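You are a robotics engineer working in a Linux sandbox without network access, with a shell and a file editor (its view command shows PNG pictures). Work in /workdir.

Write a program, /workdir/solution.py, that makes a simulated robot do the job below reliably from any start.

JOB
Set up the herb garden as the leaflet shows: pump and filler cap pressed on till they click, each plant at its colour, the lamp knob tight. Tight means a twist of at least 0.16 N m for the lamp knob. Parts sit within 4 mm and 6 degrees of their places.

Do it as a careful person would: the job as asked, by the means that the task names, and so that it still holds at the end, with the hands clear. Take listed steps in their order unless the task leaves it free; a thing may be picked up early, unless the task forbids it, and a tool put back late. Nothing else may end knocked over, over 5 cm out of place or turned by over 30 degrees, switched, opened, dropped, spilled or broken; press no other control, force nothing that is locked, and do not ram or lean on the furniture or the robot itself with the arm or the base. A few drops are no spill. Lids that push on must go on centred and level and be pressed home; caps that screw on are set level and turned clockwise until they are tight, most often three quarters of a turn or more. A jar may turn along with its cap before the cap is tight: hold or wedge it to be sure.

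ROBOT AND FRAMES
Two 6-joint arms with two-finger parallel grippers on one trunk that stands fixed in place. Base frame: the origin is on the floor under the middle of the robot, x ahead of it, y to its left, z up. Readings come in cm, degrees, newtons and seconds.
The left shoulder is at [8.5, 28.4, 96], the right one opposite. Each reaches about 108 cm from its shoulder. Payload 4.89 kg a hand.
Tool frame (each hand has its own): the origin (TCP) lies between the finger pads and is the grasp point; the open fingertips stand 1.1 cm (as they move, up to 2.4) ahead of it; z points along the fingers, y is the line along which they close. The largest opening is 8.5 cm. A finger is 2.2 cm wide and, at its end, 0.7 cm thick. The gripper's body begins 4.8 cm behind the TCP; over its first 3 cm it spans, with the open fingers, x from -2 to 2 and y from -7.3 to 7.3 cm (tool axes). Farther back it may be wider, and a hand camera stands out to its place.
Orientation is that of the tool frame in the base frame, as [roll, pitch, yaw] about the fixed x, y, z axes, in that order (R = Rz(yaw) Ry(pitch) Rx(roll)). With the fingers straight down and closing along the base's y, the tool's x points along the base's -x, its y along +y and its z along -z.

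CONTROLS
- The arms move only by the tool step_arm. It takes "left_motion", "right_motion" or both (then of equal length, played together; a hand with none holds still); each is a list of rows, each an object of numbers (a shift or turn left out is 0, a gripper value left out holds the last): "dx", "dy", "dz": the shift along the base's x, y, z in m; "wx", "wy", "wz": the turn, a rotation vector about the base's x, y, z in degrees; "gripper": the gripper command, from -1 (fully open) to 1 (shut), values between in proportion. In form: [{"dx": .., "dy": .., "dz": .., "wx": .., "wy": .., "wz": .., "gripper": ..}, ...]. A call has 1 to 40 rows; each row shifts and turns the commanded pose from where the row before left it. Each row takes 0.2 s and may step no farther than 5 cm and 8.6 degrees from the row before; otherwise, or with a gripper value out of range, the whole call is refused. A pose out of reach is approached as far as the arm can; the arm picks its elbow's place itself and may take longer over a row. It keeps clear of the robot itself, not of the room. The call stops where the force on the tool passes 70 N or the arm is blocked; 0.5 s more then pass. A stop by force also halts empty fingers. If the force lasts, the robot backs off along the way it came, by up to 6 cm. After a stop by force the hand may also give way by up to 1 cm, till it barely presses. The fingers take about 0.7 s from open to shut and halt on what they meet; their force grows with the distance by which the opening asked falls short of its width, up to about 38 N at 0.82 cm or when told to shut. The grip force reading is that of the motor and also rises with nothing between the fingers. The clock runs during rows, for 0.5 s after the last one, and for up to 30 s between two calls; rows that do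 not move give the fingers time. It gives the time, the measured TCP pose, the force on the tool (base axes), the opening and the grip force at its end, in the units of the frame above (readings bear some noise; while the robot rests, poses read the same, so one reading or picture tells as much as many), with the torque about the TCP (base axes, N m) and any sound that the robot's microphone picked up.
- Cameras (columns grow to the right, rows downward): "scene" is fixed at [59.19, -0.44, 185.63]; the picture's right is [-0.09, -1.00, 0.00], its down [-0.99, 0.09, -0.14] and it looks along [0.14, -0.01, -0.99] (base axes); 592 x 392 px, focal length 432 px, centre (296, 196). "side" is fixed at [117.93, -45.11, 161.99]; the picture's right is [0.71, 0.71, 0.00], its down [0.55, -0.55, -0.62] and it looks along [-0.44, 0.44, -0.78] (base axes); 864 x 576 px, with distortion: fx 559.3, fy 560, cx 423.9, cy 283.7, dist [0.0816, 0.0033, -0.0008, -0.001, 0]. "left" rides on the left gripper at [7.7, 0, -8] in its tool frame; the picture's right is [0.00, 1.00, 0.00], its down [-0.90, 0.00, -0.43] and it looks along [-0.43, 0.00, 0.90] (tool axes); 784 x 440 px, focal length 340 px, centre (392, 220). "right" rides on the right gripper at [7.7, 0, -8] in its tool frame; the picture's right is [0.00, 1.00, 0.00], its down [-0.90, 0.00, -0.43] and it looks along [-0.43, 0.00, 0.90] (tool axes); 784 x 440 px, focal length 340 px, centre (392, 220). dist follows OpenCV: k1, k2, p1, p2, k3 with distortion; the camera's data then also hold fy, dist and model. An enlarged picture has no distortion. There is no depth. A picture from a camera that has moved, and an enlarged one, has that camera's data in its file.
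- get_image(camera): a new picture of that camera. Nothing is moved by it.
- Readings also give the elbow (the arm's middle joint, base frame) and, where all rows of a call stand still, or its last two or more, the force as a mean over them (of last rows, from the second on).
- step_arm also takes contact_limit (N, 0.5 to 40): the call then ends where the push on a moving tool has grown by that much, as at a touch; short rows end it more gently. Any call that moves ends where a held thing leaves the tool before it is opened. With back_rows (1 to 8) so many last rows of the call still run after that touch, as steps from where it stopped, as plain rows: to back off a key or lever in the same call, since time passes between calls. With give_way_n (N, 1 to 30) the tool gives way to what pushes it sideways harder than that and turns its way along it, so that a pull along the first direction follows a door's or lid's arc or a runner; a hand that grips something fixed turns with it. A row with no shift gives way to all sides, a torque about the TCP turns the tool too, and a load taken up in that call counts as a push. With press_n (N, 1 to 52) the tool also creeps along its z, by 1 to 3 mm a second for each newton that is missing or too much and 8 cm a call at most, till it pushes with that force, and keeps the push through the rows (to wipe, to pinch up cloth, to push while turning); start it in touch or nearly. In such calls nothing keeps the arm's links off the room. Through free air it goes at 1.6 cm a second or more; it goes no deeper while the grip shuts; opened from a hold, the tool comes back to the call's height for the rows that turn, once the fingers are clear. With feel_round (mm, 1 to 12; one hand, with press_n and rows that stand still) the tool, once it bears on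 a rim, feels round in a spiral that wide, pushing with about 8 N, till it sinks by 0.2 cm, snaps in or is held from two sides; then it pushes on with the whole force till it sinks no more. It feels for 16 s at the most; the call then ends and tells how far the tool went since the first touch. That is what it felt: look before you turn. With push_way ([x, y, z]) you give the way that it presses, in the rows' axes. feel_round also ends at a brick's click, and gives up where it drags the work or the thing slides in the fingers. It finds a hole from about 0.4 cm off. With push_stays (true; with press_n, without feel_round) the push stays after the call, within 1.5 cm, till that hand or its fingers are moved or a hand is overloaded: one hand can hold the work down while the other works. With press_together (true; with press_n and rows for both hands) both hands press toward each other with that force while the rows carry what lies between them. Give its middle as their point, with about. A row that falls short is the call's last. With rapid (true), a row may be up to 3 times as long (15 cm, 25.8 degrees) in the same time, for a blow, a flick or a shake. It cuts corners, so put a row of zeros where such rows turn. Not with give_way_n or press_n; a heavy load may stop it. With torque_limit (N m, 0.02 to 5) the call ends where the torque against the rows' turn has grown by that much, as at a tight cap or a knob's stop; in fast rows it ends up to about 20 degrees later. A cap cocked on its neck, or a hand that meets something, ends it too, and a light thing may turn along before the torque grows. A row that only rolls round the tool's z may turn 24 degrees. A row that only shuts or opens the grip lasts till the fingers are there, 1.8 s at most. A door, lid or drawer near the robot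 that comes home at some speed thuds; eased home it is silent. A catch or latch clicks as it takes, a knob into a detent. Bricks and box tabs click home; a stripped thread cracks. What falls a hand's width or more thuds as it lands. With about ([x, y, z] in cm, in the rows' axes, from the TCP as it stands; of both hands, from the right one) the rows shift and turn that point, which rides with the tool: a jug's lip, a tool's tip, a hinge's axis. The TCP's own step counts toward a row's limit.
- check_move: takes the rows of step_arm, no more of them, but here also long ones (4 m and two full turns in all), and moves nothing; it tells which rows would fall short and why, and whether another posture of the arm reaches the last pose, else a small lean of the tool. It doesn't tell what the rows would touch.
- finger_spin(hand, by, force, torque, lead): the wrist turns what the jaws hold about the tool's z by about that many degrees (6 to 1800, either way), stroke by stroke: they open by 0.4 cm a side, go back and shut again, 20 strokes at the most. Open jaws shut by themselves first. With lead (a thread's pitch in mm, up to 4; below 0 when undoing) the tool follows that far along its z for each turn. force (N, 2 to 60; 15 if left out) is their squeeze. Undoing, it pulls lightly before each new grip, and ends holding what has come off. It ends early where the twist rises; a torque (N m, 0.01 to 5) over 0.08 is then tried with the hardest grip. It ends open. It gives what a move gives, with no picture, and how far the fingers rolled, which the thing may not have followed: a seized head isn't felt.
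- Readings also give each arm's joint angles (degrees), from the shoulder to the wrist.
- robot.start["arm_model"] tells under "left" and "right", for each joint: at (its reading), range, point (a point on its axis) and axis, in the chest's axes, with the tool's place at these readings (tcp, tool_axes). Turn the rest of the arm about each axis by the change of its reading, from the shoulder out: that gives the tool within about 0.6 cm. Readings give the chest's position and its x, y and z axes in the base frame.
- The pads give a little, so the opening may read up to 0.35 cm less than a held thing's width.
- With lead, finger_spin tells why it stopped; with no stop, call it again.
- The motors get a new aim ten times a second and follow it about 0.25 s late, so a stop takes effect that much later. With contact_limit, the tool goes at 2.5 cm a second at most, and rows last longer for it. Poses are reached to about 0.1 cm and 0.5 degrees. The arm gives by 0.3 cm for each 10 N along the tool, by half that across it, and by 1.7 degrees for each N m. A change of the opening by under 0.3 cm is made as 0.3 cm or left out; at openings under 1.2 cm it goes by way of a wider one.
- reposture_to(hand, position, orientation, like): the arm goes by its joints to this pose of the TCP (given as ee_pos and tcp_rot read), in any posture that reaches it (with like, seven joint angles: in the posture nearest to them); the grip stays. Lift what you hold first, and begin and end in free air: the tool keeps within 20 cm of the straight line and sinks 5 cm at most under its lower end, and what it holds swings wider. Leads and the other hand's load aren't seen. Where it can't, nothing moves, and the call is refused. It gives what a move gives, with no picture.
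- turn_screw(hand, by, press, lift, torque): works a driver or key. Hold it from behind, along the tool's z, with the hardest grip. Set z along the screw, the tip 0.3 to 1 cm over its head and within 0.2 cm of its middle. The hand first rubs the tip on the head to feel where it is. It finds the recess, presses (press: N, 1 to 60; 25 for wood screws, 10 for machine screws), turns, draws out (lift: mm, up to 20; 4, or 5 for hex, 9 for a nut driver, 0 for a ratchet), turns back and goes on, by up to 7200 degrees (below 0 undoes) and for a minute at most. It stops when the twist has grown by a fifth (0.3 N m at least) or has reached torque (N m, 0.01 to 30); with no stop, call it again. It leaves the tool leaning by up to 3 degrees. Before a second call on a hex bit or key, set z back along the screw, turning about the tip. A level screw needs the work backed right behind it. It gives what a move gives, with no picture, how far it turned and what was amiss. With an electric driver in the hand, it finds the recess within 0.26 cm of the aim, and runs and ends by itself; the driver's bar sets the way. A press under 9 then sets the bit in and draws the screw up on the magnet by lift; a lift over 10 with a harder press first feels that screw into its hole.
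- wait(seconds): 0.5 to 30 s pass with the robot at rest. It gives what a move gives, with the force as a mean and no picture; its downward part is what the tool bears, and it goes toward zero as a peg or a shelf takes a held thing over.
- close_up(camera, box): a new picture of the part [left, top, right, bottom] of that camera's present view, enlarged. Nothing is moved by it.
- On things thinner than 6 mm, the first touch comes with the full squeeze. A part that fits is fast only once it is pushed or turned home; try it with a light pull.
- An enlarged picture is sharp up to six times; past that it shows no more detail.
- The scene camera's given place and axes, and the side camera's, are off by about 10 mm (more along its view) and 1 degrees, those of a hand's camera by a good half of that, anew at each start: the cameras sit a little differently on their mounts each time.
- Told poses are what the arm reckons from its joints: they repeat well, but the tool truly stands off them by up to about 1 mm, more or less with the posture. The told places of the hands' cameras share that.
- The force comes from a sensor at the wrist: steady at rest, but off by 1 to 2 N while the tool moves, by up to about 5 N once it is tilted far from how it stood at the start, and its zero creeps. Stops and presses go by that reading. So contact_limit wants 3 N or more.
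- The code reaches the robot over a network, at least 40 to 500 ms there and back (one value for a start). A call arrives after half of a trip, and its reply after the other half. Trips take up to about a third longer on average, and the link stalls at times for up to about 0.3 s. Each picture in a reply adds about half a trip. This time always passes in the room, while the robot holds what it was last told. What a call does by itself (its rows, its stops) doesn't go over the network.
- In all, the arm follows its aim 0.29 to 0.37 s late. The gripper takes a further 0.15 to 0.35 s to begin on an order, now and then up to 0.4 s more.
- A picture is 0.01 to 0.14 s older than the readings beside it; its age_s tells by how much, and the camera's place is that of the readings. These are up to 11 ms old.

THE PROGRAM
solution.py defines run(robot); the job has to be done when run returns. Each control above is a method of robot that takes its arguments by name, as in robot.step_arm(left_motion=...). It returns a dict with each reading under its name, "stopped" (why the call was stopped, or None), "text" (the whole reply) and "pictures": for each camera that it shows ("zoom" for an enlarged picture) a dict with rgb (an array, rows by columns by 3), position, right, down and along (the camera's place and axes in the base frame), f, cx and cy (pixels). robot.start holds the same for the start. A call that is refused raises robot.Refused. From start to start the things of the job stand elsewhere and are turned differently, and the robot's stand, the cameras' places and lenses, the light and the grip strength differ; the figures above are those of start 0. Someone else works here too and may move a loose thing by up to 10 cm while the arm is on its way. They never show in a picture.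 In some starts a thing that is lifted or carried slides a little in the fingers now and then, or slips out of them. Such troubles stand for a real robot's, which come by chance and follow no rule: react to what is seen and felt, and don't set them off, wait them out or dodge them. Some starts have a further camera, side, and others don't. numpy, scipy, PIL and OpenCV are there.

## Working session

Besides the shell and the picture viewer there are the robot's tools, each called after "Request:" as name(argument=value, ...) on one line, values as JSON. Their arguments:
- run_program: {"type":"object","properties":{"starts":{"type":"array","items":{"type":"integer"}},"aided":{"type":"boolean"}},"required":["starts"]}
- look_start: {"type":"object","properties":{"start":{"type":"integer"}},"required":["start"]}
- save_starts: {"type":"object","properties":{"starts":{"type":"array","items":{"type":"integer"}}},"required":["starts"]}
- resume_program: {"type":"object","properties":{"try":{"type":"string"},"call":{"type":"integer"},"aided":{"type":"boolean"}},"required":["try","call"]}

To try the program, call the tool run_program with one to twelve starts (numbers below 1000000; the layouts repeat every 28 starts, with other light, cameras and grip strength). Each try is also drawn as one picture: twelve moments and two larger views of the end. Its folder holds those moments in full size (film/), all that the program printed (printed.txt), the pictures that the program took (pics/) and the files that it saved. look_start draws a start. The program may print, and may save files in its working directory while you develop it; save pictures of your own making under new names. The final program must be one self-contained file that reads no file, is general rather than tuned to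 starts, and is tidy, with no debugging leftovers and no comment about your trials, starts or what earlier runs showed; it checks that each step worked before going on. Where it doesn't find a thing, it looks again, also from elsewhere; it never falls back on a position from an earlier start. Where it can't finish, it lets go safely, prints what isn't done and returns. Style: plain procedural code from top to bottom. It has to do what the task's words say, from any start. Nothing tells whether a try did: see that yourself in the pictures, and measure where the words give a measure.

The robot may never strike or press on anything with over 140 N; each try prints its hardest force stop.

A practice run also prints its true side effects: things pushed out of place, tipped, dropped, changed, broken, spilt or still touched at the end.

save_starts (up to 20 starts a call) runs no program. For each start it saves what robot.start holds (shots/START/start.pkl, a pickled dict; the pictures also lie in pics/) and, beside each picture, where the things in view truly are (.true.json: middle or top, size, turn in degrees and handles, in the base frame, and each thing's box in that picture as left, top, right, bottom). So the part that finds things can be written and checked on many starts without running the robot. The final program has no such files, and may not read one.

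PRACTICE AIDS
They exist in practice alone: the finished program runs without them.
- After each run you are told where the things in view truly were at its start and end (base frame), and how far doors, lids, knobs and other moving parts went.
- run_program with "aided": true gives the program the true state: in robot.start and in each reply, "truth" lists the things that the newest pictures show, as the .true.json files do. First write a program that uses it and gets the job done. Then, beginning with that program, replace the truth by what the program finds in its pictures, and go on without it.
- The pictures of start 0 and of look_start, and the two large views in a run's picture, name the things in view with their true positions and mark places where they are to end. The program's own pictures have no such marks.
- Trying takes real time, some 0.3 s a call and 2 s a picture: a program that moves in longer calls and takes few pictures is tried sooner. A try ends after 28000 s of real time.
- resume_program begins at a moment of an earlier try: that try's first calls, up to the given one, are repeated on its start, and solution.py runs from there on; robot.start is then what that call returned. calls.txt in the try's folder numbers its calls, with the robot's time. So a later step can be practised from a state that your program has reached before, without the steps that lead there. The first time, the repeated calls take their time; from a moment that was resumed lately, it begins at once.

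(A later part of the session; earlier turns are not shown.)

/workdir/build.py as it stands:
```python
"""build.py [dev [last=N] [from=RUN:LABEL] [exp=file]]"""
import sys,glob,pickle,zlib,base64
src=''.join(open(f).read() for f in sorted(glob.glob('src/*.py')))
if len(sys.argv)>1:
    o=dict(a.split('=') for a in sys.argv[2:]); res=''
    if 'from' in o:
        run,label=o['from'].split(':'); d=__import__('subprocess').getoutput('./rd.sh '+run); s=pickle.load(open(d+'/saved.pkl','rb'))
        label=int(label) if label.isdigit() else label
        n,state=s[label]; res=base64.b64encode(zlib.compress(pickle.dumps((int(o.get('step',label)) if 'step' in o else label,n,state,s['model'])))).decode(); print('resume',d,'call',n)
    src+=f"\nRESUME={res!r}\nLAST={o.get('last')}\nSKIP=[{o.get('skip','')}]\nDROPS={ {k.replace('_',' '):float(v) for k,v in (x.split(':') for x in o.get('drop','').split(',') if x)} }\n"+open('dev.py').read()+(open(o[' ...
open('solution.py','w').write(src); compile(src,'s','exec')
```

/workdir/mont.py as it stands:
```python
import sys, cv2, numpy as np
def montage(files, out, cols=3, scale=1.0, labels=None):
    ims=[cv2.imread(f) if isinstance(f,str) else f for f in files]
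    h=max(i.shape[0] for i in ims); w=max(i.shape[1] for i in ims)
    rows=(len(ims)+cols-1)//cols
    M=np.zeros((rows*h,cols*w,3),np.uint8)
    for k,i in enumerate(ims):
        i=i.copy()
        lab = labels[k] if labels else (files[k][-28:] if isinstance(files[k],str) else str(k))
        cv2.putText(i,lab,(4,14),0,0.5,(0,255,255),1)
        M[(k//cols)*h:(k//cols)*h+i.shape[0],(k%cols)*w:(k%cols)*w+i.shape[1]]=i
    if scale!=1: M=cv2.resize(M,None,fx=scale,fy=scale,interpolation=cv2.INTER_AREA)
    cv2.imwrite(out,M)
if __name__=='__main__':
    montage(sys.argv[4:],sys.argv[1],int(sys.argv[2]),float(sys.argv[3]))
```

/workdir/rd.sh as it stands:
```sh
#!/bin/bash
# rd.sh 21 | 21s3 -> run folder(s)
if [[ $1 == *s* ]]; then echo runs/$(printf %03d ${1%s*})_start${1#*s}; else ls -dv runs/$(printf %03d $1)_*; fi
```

```bash
cd /workdir && python3 build.py && cmp solution.py final_v5.py && echo clean; ls runs | tail -3; for s in 132; do sed -n '/===== 8 /,/===== end/p' runs/048_start$s/log.txt | grep -v "TRUTH\|fit \(basil\|rosemary\|seed\|basket\|dome\|plant\|knob\|lamp\|cap\)" | cut -c1-230 | head -90; done
```

```text
clean
048_start132
048_start82
048_start83
[422 632] ===== 8 call 422 t 1271.7
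[423 633]   . 16 r 96.92 -34.55 101.36 y18.2 l10.1 F 0.0 -0.3 0.0 M 0.07 -0.01 0.00 w 5.28  
[424 633]     fit block  (102.83 -32.62 74.00 y38.1 t0.0) q1.00 d -0.02 0.01 0.00
[424 633]     fit post  (102.94 -32.57 74.40 y38.1 t0.0) q0.77 d 0.10 0.06 0.00
[424 633]     fit post  (103.30 -32.62 74.40 y128.1 t0.0) q0.56 d 0.47 -0.00 0.00
[425 634]   . 1 r 96.92 -34.56 101.34 y18.2 l10.1 F -0.4 -0.3 0.1 M 0.07 -0.07 0.01 w 4.41  
[426 635]   . 14 r 71.96 -1.11 98.66 y0.1 l0.1 F -0.3 -0.7 -0.2 M 0.11 -0.04 0.00 w 4.41  
[427 635]     fit deck  (73.37 -1.16 81.40 y-0.1 t0.0) q0.98 d -0.03 -0.01 0.00
[428 636]   . 1 r 71.96 -1.10 98.67 y0.1 l0.1 F -0.3 -0.5 -0.2 M 0.10 -0.05 0.00 w 3.76  
[429 637]   . 16 r 99.19 -27.90 96.00 y-51.9 l40.0 F -0.4 -1.4 -1.1 M 0.10 -0.16 0.10 w 3.8  
[430 637]     fit block  (102.94 -32.75 74.00 y37.8 t0.0) q0.77 d 0.11 -0.13 0.00
[430 637]     fit block s0.95 (102.94 -32.75 74.00 y37.6 t0.0) q0.79 d -0.01 0.00 0.00
[430 637]     fit block  (102.94 -32.74 74.00 y37.7 t0.0) q0.75 d -0.01 0.00 0.00
[430 637]     fit block s0.95 (102.94 -32.74 74.00 y37.7 t0.0) q0.75 d -0.01 0.00 0.00
[430 638]     fit post  (103.08 -32.96 74.40 y37.7 t0.0) q0.81 d 0.14 -0.22 0.00
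[431 638]   . 3 r 100.52 -29.74 93.73 y-52.4 l40.0 F -0.1 -1.0 -0.7 M 0.09 -0.10 0.04 w 3.8  
[432 639]   . 19 r 102.63 -32.30 89.99 y-52.4 l40.0 F -0.6 -1.1 -0.4 M 0.13 -0.13 0.09 w 3.76 {'contact_limit': 7} 
[433 640]   . 1 r 102.63 -32.30 90.00 y-52.4 l40.0 F -0.7 -0.7 -0.2 M 0.10 -0.15 0.08 w 1.41  
[433 640]   HOLD post 102.63 -32.30 90.07 y-52 l40 slack 1.3 w 1.41
[434 641]   . 6 r 102.60 -32.27 94.38 y-52.4 l40.0 F -0.3 -1.3 -1.5 M 0.12 -0.11 0.07 w 1.41  
[435 643]   . 24 r 82.02 -1.86 101.33 y90.0 l40.1 F -1.2 0.0 -0.4 M -0.05 -0.15 -0.09 w 1.41  
[436 644]     fit post  (82.06 -1.43 85.73 y-180.0 t0.4) q0.80 d 0.14 -0.39 0.00
[436 644]     fit post  (82.03 -1.38 85.73 y-180.0 t0.9) q0.83 d -0.03 0.05 -0.00
[436 644]     fit post  (82.03 -1.37 85.73 y-180.0 t1.0) q0.83 d 0.11 -0.33 -0.00
[436 644]     fit post  (82.03 -1.37 85.73 y180.0 t1.0) q0.83 d 0.11 -1.86 -0.07
[436 645]     fit post  (82.03 -1.37 85.73 y-180.0 t1.0) q0.83 d 0.11 -0.33 -0.00
[436 645]     fit post  (81.85 -5.13 87.03 y179.8 t20.3) q0.50 d -0.07 -2.58 1.21
[436 645]     fit post  (82.02 -1.36 85.13 y180.0 t1.0) q0.81 d 0.11 -1.91 -0.07
[436 645]     fit post  (82.02 -1.50 84.41 y-180.0 t0.6) q0.70 d 0.10 -0.47 -0.72
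[436 645]     fit post  (81.82 -5.42 85.89 y179.8 t19.5) q0.48 d -0.09 -2.80 0.66
[436 645]     fit post  (82.02 -1.48 84.41 y180.0 t0.6) q0.70 d 0.10 -2.09 -0.19
[436 645]     fit post  (82.02 -1.49 84.41 y-180.0 t0.6) q0.70 d 0.10 -0.45 -0.12
[436 645]     fit post  (82.02 -1.49 84.41 y-179.9 t0.6) q0.69 d 0.10 1.18 -0.22
[436 645]     fit post  (82.01 -1.38 83.93 y180.0 t0.8) q0.61 d 0.10 -2.05 -0.08
[436 646]     fit post  (81.79 -5.90 84.73 y179.7 t19.9) q0.45 d -0.13 -4.86 0.80
[436 646]     fit post  (81.79 -5.90 84.76 y179.8 t20.0) q0.44 d -0.13 -3.16 0.72
[436 646]     fit post  (82.00 -1.36 83.31 y180.0 t0.9) q0.59 d 0.09 -2.09 -0.10
[436 646]     fit post  (81.79 -5.79 84.66 y179.7 t19.3) q0.45 d -0.12 -4.76 1.33
[436 646]     fit post  (81.79 -5.84 84.69 y179.8 t19.6) q0.45 d -0.13 -3.04 1.25
[436 646]     fit post  (82.00 -1.36 83.31 y180.0 t0.9) q0.58 d 0.09 -2.15 0.50
[436 646]     fit post  (82.00 -1.36 83.31 y-180.0 t0.8) q0.59 d 0.09 -0.33 0.58
[436 646]     fit post  (81.76 -6.19 83.69 y179.8 t19.5) q0.48 d -0.16 -3.32 0.85
[436 646]     fit post  (81.99 -1.36 82.13 y180.0 t0.8) q0.63 d 0.08 -2.22 -0.09
[436 647]     fit post  (81.75 -6.35 83.11 y179.7 t19.4) q0.43 d -0.17 -5.31 0.98
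[436 647]     fit post  (81.74 -6.41 83.13 y179.8 t19.6) q0.42 d -0.18 -3.48 0.88
[436 647]   grip 9.76 -0.14 12.26 part (82.06 -1.43 85.73 y-180.0 t0.4)
[437 648]   . 4 r 81.96 -1.60 98.50 y89.9 l40.1 F -0.9 0.2 -0.5 M -0.06 -0.10 -0.06 w 1.41  
[438 650]   . 40 r 81.97 -1.58 97.82 y90.0 l39.8 F -0.9 0.0 0.8 M 0.01 -0.14 -0.06 w 1.41 {'contact_limit': 4} stopped in row 10 (right hand): the force on the tool changed by as much as was asked; the commanded pose now lies on t
[438 650]   lower: high by 3.92
[439 667]   . 10 r 81.94 -1.59 97.67 y89.5 l40.3 F -2.2 0.4 7.6 M 0.08 -0.03 -0.12 w 1.41 {'press_n': 9, 'feel_round': 4} the right tool went since the first touch: [-0.01, -0.01, -0.14]
[440 668]   . 1 r 81.97 -1.59 97.68 y90.2 l40.2 F -0.9 0.8 3.8 M 0.09 -0.21 -0.09 w 1.41  
[440 668] PRINT post: it did not go in
[441 669]   . 3 r 81.95 -1.59 100.48 y90.1 l40.0 F -0.9 0.1 -1.6 M 0.04 -0.11 -0.08 w 1.41  
[442 670]     fit post  (81.98 -1.47 84.88 y-179.9 t0.3) q0.78 d 0.12 -0.67 0.00
[442 670]     fit post  (81.96 -1.72 84.92 y-180.0 t2.0) q0.80 d -0.02 -0.25 0.04
[442 670]     fit post  (81.96 -1.72 84.91 y-180.0 t1.9) q0.79 d -0.05 -0.53 0.03
[442 670]     fit post  (81.96 -1.72 84.90 y-180.0 t1.9) q0.80 d 0.10 -2.44 -0.04
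[442 670]     fit post  (81.96 -1.71 84.87 y-180.0 t1.9) q0.80 d 0.10 -0.92 -0.01
[442 670]     fit post  (81.75 -5.78 84.06 y179.9 t20.0) q0.44 d -0.11 -3.47 -0.92
[442 670]     fit post  (81.96 -1.74 84.30 y-180.0 t1.9) q0.78 d 0.09 -2.53 -0.04
[442 670]     fit post  (81.95 -1.77 83.96 y-180.0 t2.0) q0.76 d 0.09 -0.97 -0.32
[442 670]     fit post  (81.95 -1.75 83.96 y-179.9 t2.0) q0.78 d 0.08 0.62 -0.42
[442 671]     fit post  (81.95 -1.74 83.72 y-180.0 t1.8) q0.72 d 0.09 -2.59 -0.03
[442 671]     fit post  (81.95 -1.74 83.72 y-180.0 t1.8) q0.72 d 0.09 -0.95 0.04
[442 671]     fit post  (81.95 -1.75 83.72 y-179.9 t1.9) q0.72 d 0.08 0.69 -0.06
[442 671]     fit post  (81.95 -1.73 83.72 y-180.0 t1.7) q0.72 d 0.09 -2.64 0.57
[442 671]     fit post  (81.94 -1.79 82.64 y-180.0 t1.9) q0.62 d 0.08 -0.99 -0.44
[442 671]     fit post  (81.75 -5.90 84.14 y179.8 t20.5) q0.41 d -0.12 -3.40 0.95
[442 671]     fit post  (81.94 -1.79 82.64 y-180.0 t1.9) q0.61 d 0.08 -2.76 0.09
[442 671]     fit post  (81.94 -1.79 82.64 y-180.0 t1.9) q0.62 d 0.08 -0.99 0.16
[442 671]     fit post  (81.94 -1.79 82.64 y-179.9 t1.9) q0.61 d 0.07 0.77 0.05
[442 671]     fit post  (81.94 -1.83 81.90 y-180.0 t2.0) q0.60 d 0.07 -2.86 -0.05
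[442 672]     fit post  (81.94 -1.84 81.91 y-180.0 t2.1) q0.60 d 0.07 -1.05 0.03
[442 672]     fit post  (81.94 -1.83 81.90 y-179.9 t2.0) q0.60 d 0.07 0.80 -0.09
[442 672]     fit post  (81.93 -1.86 81.30 y-180.0 t2.0) q0.62 d 0.07 -2.96 -0.06
[442 672]     fit post  (81.93 -1.87 81.30 y-180.0 t2.1) q0.62 d 0.07 -1.07 0.02
[442 672]     fit post  (81.71 -6.52 82.34 y179.8 t20.3) q0.43 d -0.16 -3.83 0.94
[442 672]   grip 9.98 -0.12 12.08 part (81.98 -1.47 84.88 y-179.9 t0.3)
[443 674]   . 5 r 82.00 -1.28 101.42 y90.0 l39.9 F -1.4 0.2 -1.0 M -0.01 -0.17 -0.11 w 1.41  
[444 674]     fit post  (82.22 -1.22 85.82 y-180.0 t0.5) q0.75 d 0.09 -0.71 0.00
[444 674]     fit post  (82.19 -1.48 85.86 y-180.0 t2.1) q0.80 d -0.03 -0.25 0.04
[444 674]     fit post  (82.19 -1.49 85.85 y-180.0 t2.2) q0.78 d -0.05 -0.31 0.03
[444 675]     fit post  (82.19 -1.48 85.85 y-179.9 t2.1) q0.80 d 0.07 -2.49 -0.03
[444 675]     fit post  (82.19 -1.48 85.85 y-180.0 t2.1) q0.80 d 0.07 -0.97 0.03
[444 675]     fit post  (82.20 -1.48 84.65 y180.0 t1.8) q0.70 d 0.07 0.55 -1.27
[444 675]     fit post  (82.19 -1.50 85.24 y-179.9 t2.1) q0.77 d 0.07 -2.57 -0.04
[444 675]     fit post  (82.19 -1.51 84.89 y-180.0 t2.0) q0.77 d 0.07 -1.00 -0.33
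[444 675]     fit post  (82.19 -1.52 84.90 y180.0 t2.1) q0.77 d 0.07 0.57 -0.43
[444 675]     fit post  (82.20 -1.47 84.65 y-179.9 t1.8) q0.70 d 0.07 -2.60 -0.04
[444 675]     fit post  (82.20 -1.47 84.65 y-180.0 t1.8) q0.71 d 0.07 -0.96 0.03
```

```bash
cd /workdir && sed -n '/===== 8 /,/===== end/p' runs/048_start132/log.txt | awk '/fit post/{c++; if(c>2) next} !/fit post/{c=0} {print}' | grep "HOLD\|grip \|lower\|fit post\|went since\|PRINT" | sed 's/F .*the right tool/tool/' | cut -c1-130 | head -100; tail -12 dev.py; cat show.py | head -40
```

```text
[424 633]     fit post  (102.94 -32.57 74.40 y38.1 t0.0) q0.77 d 0.10 0.06 0.00
[424 633]     fit post  (103.30 -32.62 74.40 y128.1 t0.0) q0.56 d 0.47 -0.00 0.00
[430 638]     fit post  (103.08 -32.96 74.40 y37.7 t0.0) q0.81 d 0.14 -0.22 0.00
[433 640]   HOLD post 102.63 -32.30 90.07 y-52 l40 slack 1.3 w 1.41
[436 644]     fit post  (82.06 -1.43 85.73 y-180.0 t0.4) q0.80 d 0.14 -0.39 0.00
[436 644]     fit post  (82.03 -1.38 85.73 y-180.0 t0.9) q0.83 d -0.03 0.05 -0.00
[436 647]   grip 9.76 -0.14 12.26 part (82.06 -1.43 85.73 y-180.0 t0.4)
[438 650]   lower: high by 3.92
[439 667]   . 10 r 81.94 -1.59 97.67 y89.5 l40.3 tool went since the first touch: [-0.01, -0.01, -0.14]
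[440 668] PRINT post: it did not go in
[442 670]     fit post  (81.98 -1.47 84.88 y-179.9 t0.3) q0.78 d 0.12 -0.67 0.00
[442 670]     fit post  (81.96 -1.72 84.92 y-180.0 t2.0) q0.80 d -0.02 -0.25 0.04
[442 672]   grip 9.98 -0.12 12.08 part (81.98 -1.47 84.88 y-179.9 t0.3)
[444 674]     fit post  (82.22 -1.22 85.82 y-180.0 t0.5) q0.75 d 0.09 -0.71 0.00
[444 674]     fit post  (82.19 -1.48 85.86 y-180.0 t2.1) q0.80 d -0.03 -0.25 0.04
[444 677]   grip 10.01 -0.09 12.06 part (82.22 -1.22 85.82 y-180.0 t0.5)
[446 680]   lower: high by 3.78
[447 698]   . 10 r 81.78 -1.08 97.53 y90.1 l40.0 tool went since the first touch: [-0.22, 0.15, -0.14]
[448 699] PRINT post: it did not go in
[450 701]     fit post  (81.89 -1.09 84.75 y-179.9 t0.3) q0.74 d 0.12 -0.79 0.00
[450 701]     fit post  (81.88 -1.52 84.82 y-179.9 t3.0) q0.80 d -0.01 -0.43 0.07
[450 704]   grip 10.06 -0.12 12.00 part (81.89 -1.09 84.75 y-179.9 t0.3)
[452 707]     fit post  (102.36 -32.88 80.01 y38.1 t0.4) q0.81 d -0.41 0.51 0.00
[452 708]     fit post  (102.03 -32.47 80.10 y38.1 t3.9) q0.81 d -0.33 0.41 0.09
[452 710]   grip 9.96 -0.01 12.09 part (102.36 -32.88 80.01 y38.1 t0.4)
[454 714]   lower: high by 0.00
[462 720]     fit post  (103.02 -32.78 74.40 y37.7 t0.0) q0.83 d -0.04 0.18 0.00
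[465 723]   HOLD post 102.54 -32.06 90.03 y-52 l40 slack 1.5 w 1.41
[468 727]     fit post  (82.15 -1.44 85.71 y179.9 t0.2) q0.82 d 0.13 -0.33 0.00
[468 727]     fit post  (82.15 -1.38 85.71 y179.9 t0.7) q0.83 d 0.00 0.06 -0.00
[468 729]   grip 9.70 -0.13 12.26 part (82.15 -1.44 85.71 y179.9 t0.2)
[470 733]   lower: high by 3.95
[471 752]   . 10 r 81.90 -1.64 97.66 y89.5 l40.2 tool went since the first touch: [-0.03, 0.04, -0.15]
[472 753] PRINT post: it did not go in
[474 755]     fit post  (81.95 -1.46 84.84 y-179.5 t0.6) q0.82 d 0.14 -0.52 0.00
[474 755]     fit post  (81.95 -1.66 84.87 y-179.5 t2.1) q0.80 d -0.00 -0.20 0.03
[474 757]   grip 9.57 -0.14 11.52 part (81.96 -1.65 85.50 y-179.5 t2.1)
[476 759]     fit post  (81.97 -0.96 85.19 y180.0 t1.9) q0.79 d 0.11 -0.55 0.00
[476 759]     fit post  (81.97 -1.18 85.20 y180.0 t0.4) q0.79 d -0.01 -0.23 0.01
[476 761]   grip 9.61 -0.11 11.49 part (81.97 -1.19 85.81 y180.0 t0.3)
[478 764]   lower: high by 4.47
[479 786]   . 10 r 81.96 -1.65 97.49 y89.4 l42.0 tool went since the first touch: [-0.01, 0.04, -0.16]
[480 788] PRINT post: it did not go in
[482 790]     fit post  (82.05 -1.09 84.69 y-179.7 t1.7) q0.75 d 0.14 -0.72 0.00
[482 790]     fit post  (82.04 -1.56 84.74 y-179.7 t1.6) q0.76 d -0.01 -0.46 0.05
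[482 792]   grip 9.98 -0.13 11.99 part (82.05 -1.09 84.69 y-179.7 t1.7)
[484 796]     fit post  (103.13 -32.73 79.96 y38.0 t0.3) q0.74 d -0.40 0.52 0.00
[484 796]     fit post  (102.74 -32.25 80.07 y38.0 t5.0) q0.77 d -0.39 0.49 0.12
[484 798]   grip 9.95 0.01 12.06 part (103.13 -32.73 79.96 y38.0 t0.3)
[486 800]   lower: high by 2.87
[487 810]   . 10 r 102.84 -32.48 92.42 y-52.2 l40.6 tool went since the first touch: [-0.03, 0.13, -0.42]
[488 811] PRINT post: it did not go in
[490 812]     fit post  (102.53 -31.96 79.60 y37.7 t0.3) q0.48 d -0.94 1.17 0.00
[490 813]     fit post  (101.80 -31.05 80.10 y37.7 t9.9) q0.63 d -0.73 0.91 0.50
[490 815]   grip 11.15 -0.05 10.37 part (101.80 -31.05 80.10 y37.7 t9.9)
[492 819]     fit post  (82.25 0.05 85.89 y180.0 t9.8) q0.55 d 0.14 -1.46 0.00
[492 819]     fit post  (82.26 -1.20 85.94 y179.9 t0.1) q0.77 d 0.01 -1.25 0.05
[492 822]   grip 11.14 -0.15 10.36 part (82.26 -1.20 85.94 y179.9 t0.1)
[494 826]   lower: high by 3.85
[495 844]   . 10 r 81.91 -1.88 97.10 y88.9 l50.6 tool went since the first touch: [-0.01, 0.01, -0.17]
[496 845] PRINT post: it did not go in
[498 846]     fit post  (81.97 0.07 84.74 y-179.5 t9.9) q0.56 d 0.12 -1.63 0.00
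[498 847]     fit post  (81.96 -1.41 84.87 y-179.6 t1.3) q0.70 d -0.01 -1.48 0.12
[498 849]   grip 11.82 -0.08 10.36 part (81.96 -1.44 84.27 y-179.6 t1.4)
[500 853]     fit post  (104.22 -34.12 80.69 y37.7 t11.6) q0.46 d -0.84 1.11 0.00
[500 853]     fit post  (103.13 -32.69 80.73 y37.7 t1.2) q0.73 d -1.09 1.43 0.04
[500 855]   grip 11.38 0.03 9.94 part (103.13 -32.69 80.73 y37.7 t1.2)
[502 858]   lower: high by 3.11
[503 865]   . 10 r 102.30 -31.86 92.37 y-53.3 l53.3 tool went since the first touch: [0.08, 0.04, -0.14]
[504 866] PRINT post: it did not go in
[506 867]     fit post  (104.20 -34.29 80.19 y37.7 t13.0) q0.36 d -0.83 1.07 0.00
[506 867]     fit post  (102.93 -32.70 80.16 y37.7 t0.5) q0.75 d -1.27 1.59 -0.03
[506 869]   grip 11.42 -0.03 9.77 part (102.95 -32.73 80.23 y37.7 t0.2)
[508 873]     fit post  (82.09 0.24 85.69 y-180.0 t12.8) q0.49 d 0.13 -1.79 0.00
[508 873]     fit post  (82.08 -1.34 85.74 y180.0 t0.4) q0.71 d -0.01 -1.58 0.05
[508 874]   grip 11.43 -0.12 9.76 part (82.08 -1.34 85.74 y180.0 t0.4)
[510 877]   lower: high by 3.74
[511 893]   . 10 r 81.87 -1.94 96.81 y88.6 l53.3 tool went since the first touch: [-0.04, 0.04, -0.18]
[512 894] PRINT post: it did not go in
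[512 894] PRINT Stopped: the post could not be put in its place. Not done: the post.
[514 898]     fit post  (103.99 -33.74 79.69 y37.8 t12.0) q0.52 d -1.12 1.55 0.00
[514 898]     fit post  (102.86 -32.21 79.92 y37.8 t3.1) q0.73 d -1.13 1.53 0.23
[514 900]   grip 11.59 0.11 9.32 part (102.86 -32.21 79.92 y37.8 t3.1)
[516 903]   lower: high by 3.04
[517 910]   . 10 r 102.42 -31.95 92.09 y-52.9 l55.4 tool went since the first touch: [0.1, -0.01, -0.13]
[518 910] PRINT right hand: it did not go in
            STEPS[:] = [s for i, s in enumerate(STEPS) if i not in SKIP and (first if isinstance(first, int) else 0) <= i < (LAST or 99)]
            _run(Counted(robot))
    except Exception:
        log(traceback.format_exc()); _print(traceback.format_exc()[-200:])
    checkpoint('end')
    pickle.dump(_saved, open('saved.pkl', 'wb')); pickle.dump(_cases, open('cases.pkl', 'wb')); pickle.dump(_pics, open('views.pkl', 'wb'))

_sits = sits
def sits(hand, name):
    g = things[name]; r = _sits(hand, name)
    now['off'] = np.r_[(inverse(g) @ things[name])[:3, 3], r]
    return r
"""show.py RUN id id ... [cols=3] [scale=.8] [crop=l,t,r,b] [plain=1] -> v/a.png"""
import sys,glob,pickle
exec(''.join(open(f).read() for f in sorted(glob.glob('src/*.py'))))
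from mont import montage
_c={}
def load(run):
    if run not in _c: _c[run]={p['id']:p for p in pickle.load(open(__import__('subprocess').getoutput('./rd.sh '+str(run))+'/views.pkl','rb'))}
    return _c[run]
def restore(p):
    for k,v in pickle.loads(p['state']).items(): globals()[k].clear(); globals()[k].update(v)
    for h in held: held[h].setdefault('first grip',held[h]['grip'])
    now.update(p['now']); v=make_view(p['camera'],{**p['shown'],'rgb':cv2.imdecode(p['jpg'],1)}); return v
def overlay(view,items,k=1,mask=True):
    im=np.clip((np.maximum(view['rgb'][:,:,::-1],0)/255)**.8*290,0,255).astype(np.uint8).copy()
    if mask: im[view['free']==0]=im[view['free']==0]//2+np.array([50,0,0],np.uint8)
    im=cv2.resize(im,None,fx=k,fy=k,interpolation=cv2.INTER_CUBIC)
    for look,pose,floor in items:
        for pts,c,use in pieces(LOOKS[look] if isinstance(look,str) else look,pose,floor):
            if use: cv2.polylines(im,[np.round(cv2.convexHull((np.clip(project(view,carry(pose,pts))+.5,-3000,3000)*k-.5).astype(np.float32))*16).astype(np.int32)],True,(0,0,255),1,cv2.LINE_AA,4)
    return im
if __name__=='__main__':
    o=dict(a.split('=') for a in sys.argv[2:] if '=' in a); ids=[a for a in sys.argv[2:] if '=' not in a]; ims=[]
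    k=int(o.get('k',1))
    for i in ids:
        run,j=i.split(':') if ':' in i else (sys.argv[1],i)
        p=load(run)[min(load(run),key=lambda k:abs(k-int(j)))]; v=restore(p); im=overlay(v,[] if 'plain' in o else [d for d in p['drawn'] if d[0] in LOOKS],k,'plain' not in o)
        if 'crop' in o: l,t,r,b=[int(x)*k for x in o['crop'].split(',')]; im=im[t:b,l:r]
        ims.append(im)
    montage(ims,o.get('out','v/a.png'),int(o.get('cols',3)),float(o.get('scale',.7)),ids)
```

```bash
cd /workdir && grep -n '"post"' solution.py | head -8; sed -n '/^    "post": \[/,+4p' solution.py; sed -n '/^def make_view/,/^# -------.* motion\|^# -------.* moving/p' solution.py | head -230
```

```text
161:    "post": [(slab(1.42, 2.0, 0, SHOULDER), "metal", "area edge"), (slab(1.42, 2.0, SHOULDER), "white", "edge"),
175:PERIODS = {"leaflet": 180, "tank": 180, "deck": 180, "basket rack": 180, "plant rack": 180, "block": 90, "post": 180,
177:KEYED = ("deck", "post", "lamp")
182:         "dome": [(180, 0, 3.7), (90, 0, 2.17)], "post": [(90, 0, 0.71), (90, 90, 1.0)], "knob": [(90, 0, 1.38)]}
200:    "post": [(0, 0, 0.7, 1.0, 0, 0, TENON_TOP), (0, 0, 0, 0, 0.3, TENON_TOP, STUD_TOP)],
678:LEAST_SCORES = {"dome": 0.7, "tank": 0.3, "leaflet": 0.55, "post": np.inf}
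679:LEAST_SHARES = {"post": 0.55, "basil": np.inf}
753:    turns = [Z] * (kind(name) in PERIODS and name != "post" or fallen(before))
    "post": [(slab(1.42, 2.0, 0, SHOULDER), "metal", "area edge"), (slab(1.42, 2.0, SHOULDER), "white", "edge"),
             (slab(1.0, 1.4, SHOULDER, TENON_TOP), "grey", "edge"), (slab(1.0, 1.4, TENON_TOP), "white", "edge"),
             (disc(0.3, TENON_TOP + 0.15, STUD_TOP), "metal", "edge")],
    "lamp": [(slab(5.6, 23, 0.2, 1.4, x=-8.7, corner=0.5), "white", "area"),
             (slab(5, 2.6, 0.2, 1.6, x=-3.9), "white", "area"),
    "post": [(0, 0, 0.7, 1.0, 0, 0, TENON_TOP), (0, 0, 0, 0, 0.3, TENON_TOP, STUD_TOP)],
    "lamp": [(-8.7, 0, 2.8, 11.5, 0, 0, 1.6), (-3.7, 0, 2.3, 1.3, 0, 0, 1.6), (0, 0, 1.5, 1.7, 0, 0, HUB_TOP)],
    "knob": [(0, 0, 0, 0, 1.4, 0, KNOB_TOP)],
}

def make_view(camera, shown):
    """A picture, ready for measuring: even colours, the camera's data, and a mask of what the fingers leave free."""
    u, _, v = np.linalg.svd(np.array([shown["right"], shown["down"], shown["along"]], float))
    place = frame(shown["position"] - levels.get(camera, 0) * Z)
    place[:3, :3] = (u @ v).T
    rgb = cv2.GaussianBlur(np.asarray(shown["rgb"], np.float32), (0, 0), 0.7)
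    if camera not in gains:
        red, green, blue = rgb.reshape(-1, 3).T + 1
        wood = (red > 1.1 * green) & (red < 1.5 * green) & (green > 1.25 * blue) & (green > 50)
        gains[camera] = np.array([125, 97, 65]) / np.median(rgb.reshape(-1, 3)[wood], axis=0)
    view = {"camera": camera, "from_base": inverse(place), "f": shown["f"],
            "centre": np.array([shown["cx"], shown["cy"]]) - 0.5,
            "rgb": rgb * gains[camera].astype(np.float32), "free": np.ones(rgb.shape[:2], np.uint8)}
    if camera != "scene":
        half, tip = now[camera + "_width"] / 2, fingertip(now[camera + "_width"])
        margin = 0.12 if camera in mounts else 0.8
        pad = [(half, tip), (half + 0.7, tip), (half + 1.3, tip - 0.7), (half + 1.3, tip - 4), (half, tip - 4)]
        link = [(half + 0.2, tip - 3.9), (half + 3.2, tip - 4.5), (7, -6.5), (0.7, -6.5)]
        for side in (-1, 1):
            for shape, depth in ((pad, 1.1), (link, 1.5)):
                points = [(x, side * (y + dy), z + margin) for y, z in shape for dy in (-margin, margin)
                          for x in (-depth - margin, depth + margin)]
                fill(view["free"], project(view, carry(tool(camera), points)), 0)
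    return view


def picture(camera):
    return make_view(camera, now["robot"].get_image(camera=camera)["pictures"][camera])


def outline(name, pose, margin=0.0):
    """Points all over the surface of a thing's solids."""
    points = []
    for x, y, hx, hy, radius, foot, top in SOLIDS[kind(name)]:
        heights = np.linspace(foot, top + margin, int((top - foot) / 2) + 2)
        rim = disc(radius + margin, 0)[::4] if radius + margin else np.zeros((1, 3))
        for px in np.linspace(x - hx, x + hx, int(np.ceil(hx)) + 1):
            for py in np.linspace(y - hy, y + hy, int(np.ceil(hy)) + 1):
                points += [rim + (px, py, z) for z in heights]
    return carry(pose, np.concatenate(points))


def without(view, names):
    """The view with these known things, and what the hands hold, blanked out."""
    free, in_hand = view["free"].copy(), [(held[hand]["name"], part_pose(hand)) for hand in held]
    for name, pose in [(name, things[name]) for name in names] + in_hand:
        for points, _, _ in LOOKS[kind(name)]:
            fill(free, project(view, carry(pose, points)), 0)
    return {**view, "free": free}


def likeness(rgb, colour):
    """How well each pixel has this colour, from 0 to 1."""
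    red, green, blue = np.moveaxis(rgb, -1, 0)
    total = red + green + blue + 15
    values = ((red - blue) / total, (2 * green - red - blue) / total, total / 3 - 5)
    result = np.ones(total.shape, np.float32)
    for value, (low, high), soft in zip(values, COLOURS[colour], (0.04, 0.04, 14)):
        result *= np.clip(np.minimum(value - low, high - value) / soft + 0.5, 0, 1)
    return result


def pieces(look, pose, floor):
    """The pieces of a look, in the part's frame, as far as they stand above the floor that hides the rest."""
    for points, colour, use in look[::-1] if tilt_of(pose) > 135 else look:
        heights = carry(pose, points)[:, 2]
        if heights.max() > floor + 0.2:
            points = points + np.outer(np.maximum(floor - heights, 0), pose[2, :3])
            yield points, colour, use.split("/")[-fallen(pose)]


def top_view(view, corner, size, per_cm):
    """The picture laid out on a level plane (rows along x, columns along y), and where it is valid."""
    grid = np.mgrid[0:size[0], 0:size[1], 0:1].transpose(1, 2, 3, 0)[:, :, 0] / per_cm + corner
    pixels = project(view, grid).astype(np.float32)
    return (cv2.remap(view["rgb"], pixels, None, cv2.INTER_LINEAR),
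            cv2.remap(view["free"], pixels, None, cv2.INTER_NEAREST).astype(np.float32))


def slide(view, look, poses, reach, floor, ground):
    """Slide the look, in each of these poses, over the view. Gives the best score and pose at every shift."""
    middle, camera = poses[0][:3, 3], eye(view)
    main = next(carry(poses[0], points) for points, _, use in pieces(look, poses[0], floor) if "area" in use)
    level = min(main[:, 2].max(), camera[2] - 4)
    per_cm = float(np.clip(70 / np.ptp(main, axis=0).max(), 3, 8 if max(reach) < 20 else 5))
    drawn = []
    for pose in poses:
        rays = [(carry(pose, points) - camera, colour, use) for points, colour, use in pieces(look, pose, floor)]
        drawn.append([((camera + ray * (level - camera[2]) / np.minimum(ray[:, 2:], -3) - middle)[:, :2] * per_cm,
                       colour, use) for ray, colour, use in rays])
    band = max(2, int(0.8 * per_cm))
    spots = np.concatenate([spots for shapes in drawn for spots, _, use in shapes if "area" in use])
    low = np.floor(spots.min(axis=0)).astype(int) - band - 1
    size = np.ceil(spots.max(axis=0)).astype(int) + band + 2 - low
    steps = np.round(np.array(reach) * per_cm).astype(int)
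    rgb, valid = top_view(view, np.r_[middle[:2] + (low - steps) / per_cm, level], size + 2 * steps, per_cm)
    colours = sorted({colour for _, colour, use in drawn[0] if "area" in use})
    masks = {colour: likeness(rgb, colour) * valid for colour in colours + [ground] * bool(ground)}

    def mean(colour, area):
        area = area.astype(np.float32)
        seen = cv2.matchTemplate(valid, area, cv2.TM_CCORR)
        return cv2.matchTemplate(masks[colour], area, cv2.TM_CCORR) / np.maximum(seen, 0.5 * area.sum() + 1)

    scores = []
    kernel = cv2.getStructuringElement(cv2.MORPH_ELLIPSE, (2 * band + 1, 2 * band + 1))
    for shapes in drawn:
        labels = np.zeros(size, np.uint8)
        for spots, colour, use in shapes:
            fill(labels, (spots - low)[:, ::-1], colours.index(colour) + 1 if "area" in use else 99)
        total, weights = 0.0, 1e-6
        for label, colour in enumerate(colours, 1):
            inside = (labels == label).astype(np.uint8)
            around = (cv2.dilate(inside, kernel) > inside) & (labels < 99)
            weight = inside.sum() ** 0.25
            total, weights = total + weight * (mean(colour, inside) - mean(colour, around)), weights + weight
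        score = total / weights
        if ground:
            body = (labels > 0).astype(np.uint8)
            score = score * (0.4 + 0.6 * mean(ground, cv2.dilate(body, kernel) > body))
        scores.append(score)
    return np.max(scores, axis=0), np.argmax(scores, axis=0), steps, per_cm


def search(view, look, poses, reach, floor=0.0, ground=None, count=1):
    """The places within reach of these poses where the view shows the look best, each as score and pose."""
    scores, best, steps, per_cm = slide(view, look, poses, reach, floor, ground)
    found = []
    for _ in range(count):
        peak = np.unravel_index(np.argmax(scores), scores.shape)
        shift = np.r_[(peak - steps) / per_cm, 0]
        if max(reach) > 2 and np.linalg.norm(shift) > 1:
            found += search(view, look, [shifted(pose, shift) for pose in poses], (2, 2), floor, ground)
        else:
            found.append((float(scores[peak]), shifted(poses[best[peak]], shift)))
        cv2.circle(scores, (int(peak[1]), int(peak[0])), int(3 * per_cm), -1, -1)
    return sorted(found, key=lambda entry: -entry[0])


def nearest_edges(view, pixels, normals, colour, span):
    """How far out along each normal, within the span, a thing of this colour ends, and whether an edge shows there."""
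    offsets = np.arange(-span - 2, span + 2.1, 0.5)
    lines = pixels[:, None] + offsets[None, :, None] * normals[:, None]
    rgb = np.mean([cv2.remap(view["rgb"], (lines + aside * normals[:, None, ::-1] * (1, -1)).astype(np.float32), None,
                             cv2.INTER_LINEAR, borderMode=cv2.BORDER_REPLICATE) for aside in (-1.3, 0, 1.3)], axis=0)
    change = np.linalg.norm((rgb[:, 2:] - rgb[:, :-2]) @ CONTRAST, axis=2)
    before, at, after = change[:, 2:-4], change[:, 3:-3], change[:, 4:-2]
    like = likeness(rgb, colour)
    merit = np.sqrt(at) * (0.15 + 0.25 * like[:, :-8] + np.maximum(like[:, :-8] - like[:, 8:], 0))
    merit *= (at >= before) * (at >= after) * np.exp(-0.5 * (offsets[4:-4] / span) ** 2)
    best = np.arange(len(pixels)), np.argmax(merit, axis=1)
    fine = 0.25 * (before - after)[best] / np.minimum((before - 2 * at + after)[best], -1e-6)
    return offsets[4:-4][best[1]] + np.clip(fine, -0.25, 0.25), (at[best] > 3) & (merit[best] > 0)


def edges(view, look, pose, floor, leeway):
    """Points on the look's outlines, their outward directions in the picture, and the nearest edges that it shows.

    Also gives for each point whether an edge was seen, and the size of a cm in pixels there."""
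    shapes = [(points, cv2.convexHull(project(view, carry(pose, points)).astype(np.float32), returnPoints=False)[:, 0],
               colour, use) for points, colour, use in pieces(look, pose, floor)]
    rims = [project(view, carry(pose, points[hull])).astype(np.float32) for points, hull, _, _ in shapes]
    rows = []
    for index, (points, hull, colour, use) in enumerate(shapes):
        if "edge" not in use or len(hull) < 3:
            continue
        free = view["free"].copy()
        for other, (_, _, other_colour, other_use) in enumerate(shapes):
            if other > index and other_use != "area" or other < index and other_colour == colour and "area" in use:
                fill(free, rims[other], 0)
        sides = np.roll(rims[index], -1, axis=0) - rims[index]
        lengths = np.linalg.norm(sides, axis=1) + 1e-6
        ends = np.cumsum(lengths)
        along = np.linspace(0, ends[-1], int(np.clip(ends[-1] / 4, 12, 160)) * 2 + 1)[1::2]
        k = np.searchsorted(ends, along)
        share = ((ends[k] - along) / lengths[k])[:, None]
        model = points[hull[k]] * share + points[np.roll(hull, -1)[k]] * (1 - share)
        tangent = sides[k] / lengths[k, None]
        normal = tangent[:, ::-1] * (1, -1)
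        pixels = project(view, carry(pose, model))
        scale = view["f"] / np.maximum(carry(view["from_base"] @ pose, model)[:, 2], 1)
        span = np.ceil(np.clip(leeway * np.median(scale), 2, 40))
        offset, seen = nearest_edges(view, pixels, normal, colour, span)
        near = (pixels[:, None] + np.array([-2, 2])[None, :, None] * normal[:, None]).astype(np.float32)
        shown = cv2.remap(free, near, None, cv2.INTER_NEAREST).all(axis=1)
        rows.append(np.c_[model, normal, pixels + offset[:, None] * normal, seen, scale][shown])
    rows = np.concatenate(rows) if rows else np.zeros((0, 9))
    return rows[:, :3], rows[:, 3:5], rows[:, 5:7], rows[:, 7] > 0, rows[:, 8]


def fit(views, look, pose, shifts, turns=(), floor=0.0, leeway=0.5, pivot=None, with_mount=False):
    """Shift and turn the pose, along and about these axes, till the look's outlines lie on the views' edges.

    Gives the pose and the share of the outline that agrees. The camera's mount can be fitted along with it."""
    camera = views[0]["camera"]
    pivot = pose[:3, 3] if pivot is None else pivot
    shifts, turns = np.reshape(shifts, (-1, 3)), np.reshape(turns, (-1, 3))
    values = np.zeros(len(shifts) + len(turns))
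    if with_mount:
        values = np.r_[values, mounts.setdefault(camera, np.zeros(6))]
    stiffness = np.r_[np.full(len(shifts), 1.0), np.full(len(values) - len(shifts), 0.1)]

    def posed(values):
        turn = values[len(shifts):len(shifts) + len(turns)] @ turns
        return shifted(turned(pose, turn, pivot), values[:len(shifts)] @ shifts)

    def misses(values):
        now_at, mount = posed(values), values[-6:] if with_mount else None
        return np.concatenate([np.sum((project(view, carry(now_at, model), mount) - pixels) * normal, axis=1)
                               for view, (model, normal, pixels, _, _) in zip(views, found)])

    for width in np.geomspace(leeway, 0.08, 5):
        found = [edges(view, look, posed(values), floor, width) for view in views]
        seen, scale = (np.concatenate([entry[k] for entry in found]) for k in (3, 4))
        if seen.sum() < 12:
            return pose, 0.0
        values = least_squares(lambda v: np.r_[misses(v)[seen], stiffness * v], values, loss="cauchy", max_nfev=12,
                               f_scale=max(0.5, 0.25 * width * np.median(scale))).x
        if with_mount:
            mounts[camera] = values[-6:]
    return posed(values), float(np.mean(seen & (np.abs(misses(values)) < np.maximum(0.8, 0.04 * scale))))


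# ---------------------------------------------------------------- the arms

SIDES = {"left": 1, "right": -1}
OTHER = {"left": "right", "right": "left"}
UPPER_AND_FOREARM, ARM_OFFSET, WRIST_LINK, HAND_LENGTH = 81.6, 13.4, 10.0, 24.2
CAMERA, CAMERA_AIM = np.array([7.7, 0, -8]), np.array([-0.35, 0, 0.94])
WIDE_OPEN = 8.5
```

```bash
cd /workdir && for f in runs/0[2-4]*/log.txt; do n=$(echo $f | cut -d/ -f2); r=${n:0:3}; [ $((10#$r)) -lt 28 ] && continue; awk -v n=$n '/HOLD post/{h=$8" "$9" w"$13; c=1; next} c==1&&/fit post/{d=$(NF-2)" "$(NF-1)" "$(NF-4); c=2} c==2&&/ grip /{c=3} c==3&&/lower: high/{print n, h, "d", d, "high", $NF; c=0}' $f; done | sort -k3,3 | cut -c1-100; python3 show.py 48s132 436 444 468 crop=292,0,492,130 k=3 cols=3 scale=.75 plain=1
```

```text
028_start6 y26 l25 w2.0 d -0.08 0.38 q0.05 high 0.01
032_start1 y26 l25 w1.99 d 0.01 -0.01 q0.64 high -0.05
032_start4 y-16 l25 w2.01 d 0.01 0.01 q0.83 high 3.99
033_start11 y-19 l25 w2.0 d 0.09 -0.01 q0.97 high -0.09
033_start12 y22 l25 w1.99 d -0.16 0.05 q0.55 high 0.41
033_start13 y-27 l25 w2.01 d 0.15 -0.01 q0.93 high -0.09
033_start28 y-38 l25 w1.99 d 0.11 -0.03 q0.96 high -0.08
033_start33 y-15 l25 w2.0 d 0.08 0.03 q0.97 high 0.17
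034_start29 y25 l25 w2.0 d 0.02 0.05 q0.93 high -0.11
034_start32 y-15 l25 w2.0 d 0.04 -0.00 q0.83 high 3.77
034_start32 y-16 l25 w2.0 d 0.00 0.02 q0.72 high 1.27
034_start34 y26 l25 w1.99 d 0.13 0.01 q0.61 high -0.10
034_start36 y8 l25 w2.0 d 0.07 -0.02 q0.99 high -0.09
034_start38 y-15 l25 w2.0 d 0.07 0.02 q0.66 high -0.12
034_start39 y-18 l25 w2.0 d 0.10 -0.01 q0.68 high 0.01
034_start40 y22 l25 w1.99 d 0.06 -0.02 q0.65 high 3.87
034_start41 y-27 l25 w2.0 d 0.12 -0.04 q0.72 high -0.14
043_start107 y-63 l25 w1.41 d -0.12 0.02 q0.80 high -0.04
043_start110 y-3 l25 w2.02 d -0.03 -0.03 q0.63 high -0.08
043_start96 y23 l25 w2.02 d 0.03 -0.10 q0.77 high -0.09
048_start82 y-3 l25 w2.0 d 0.11 -0.04 q0.92 high -0.11
048_start83 y-59 l25 w1.39 d 0.15 0.08 q0.75 high -0.10
033_start30 y-1 l30 w2.0 d 0.14 -0.02 q0.46 high 3.68
034_start30 y-1 l30 w2.0 d -0.07 0.08 q0.81 high 3.80
034_start35 y-18 l30 w2.0 d 0.07 0.07 q0.94 high -0.12
043_start86 y-2 l30 w2.0 d 0.05 0.14 q0.66 high -0.05
032_start3 y-19 l35 w2.0 d 0.13 -0.03 q0.68 high -0.03
034_start31 y-19 l35 w2.0 d 0.21 -0.03 q0.68 high -0.11
037_start24 y1 l35 w2.0 d 0.03 0.03 q0.80 high -0.13
042_start36 y-64 l40 w1.4 d -0.00 -0.11 q0.78 high 3.99
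043_start104 y-52 l40 w1.41 d 0.07 -0.39 q0.64 high -0.07
048_start132 y-52 l40 w1.41 d 0.13 -0.33 q0.82 high 3.95
048_start132 y-52 l40 w1.41 d 0.14 -0.39 q0.80 high 3.92
029_start6 y-80 l45 w2.0 d 0.14 0.04 q0.79 high -0.01
032_start9 y-36 l50 w1.99 d -0.12 0.01 q0.78 high 3.87
034_start37 y-36 l50 w2.0 d 0.16 0.05 q0.72 high -0.10
```

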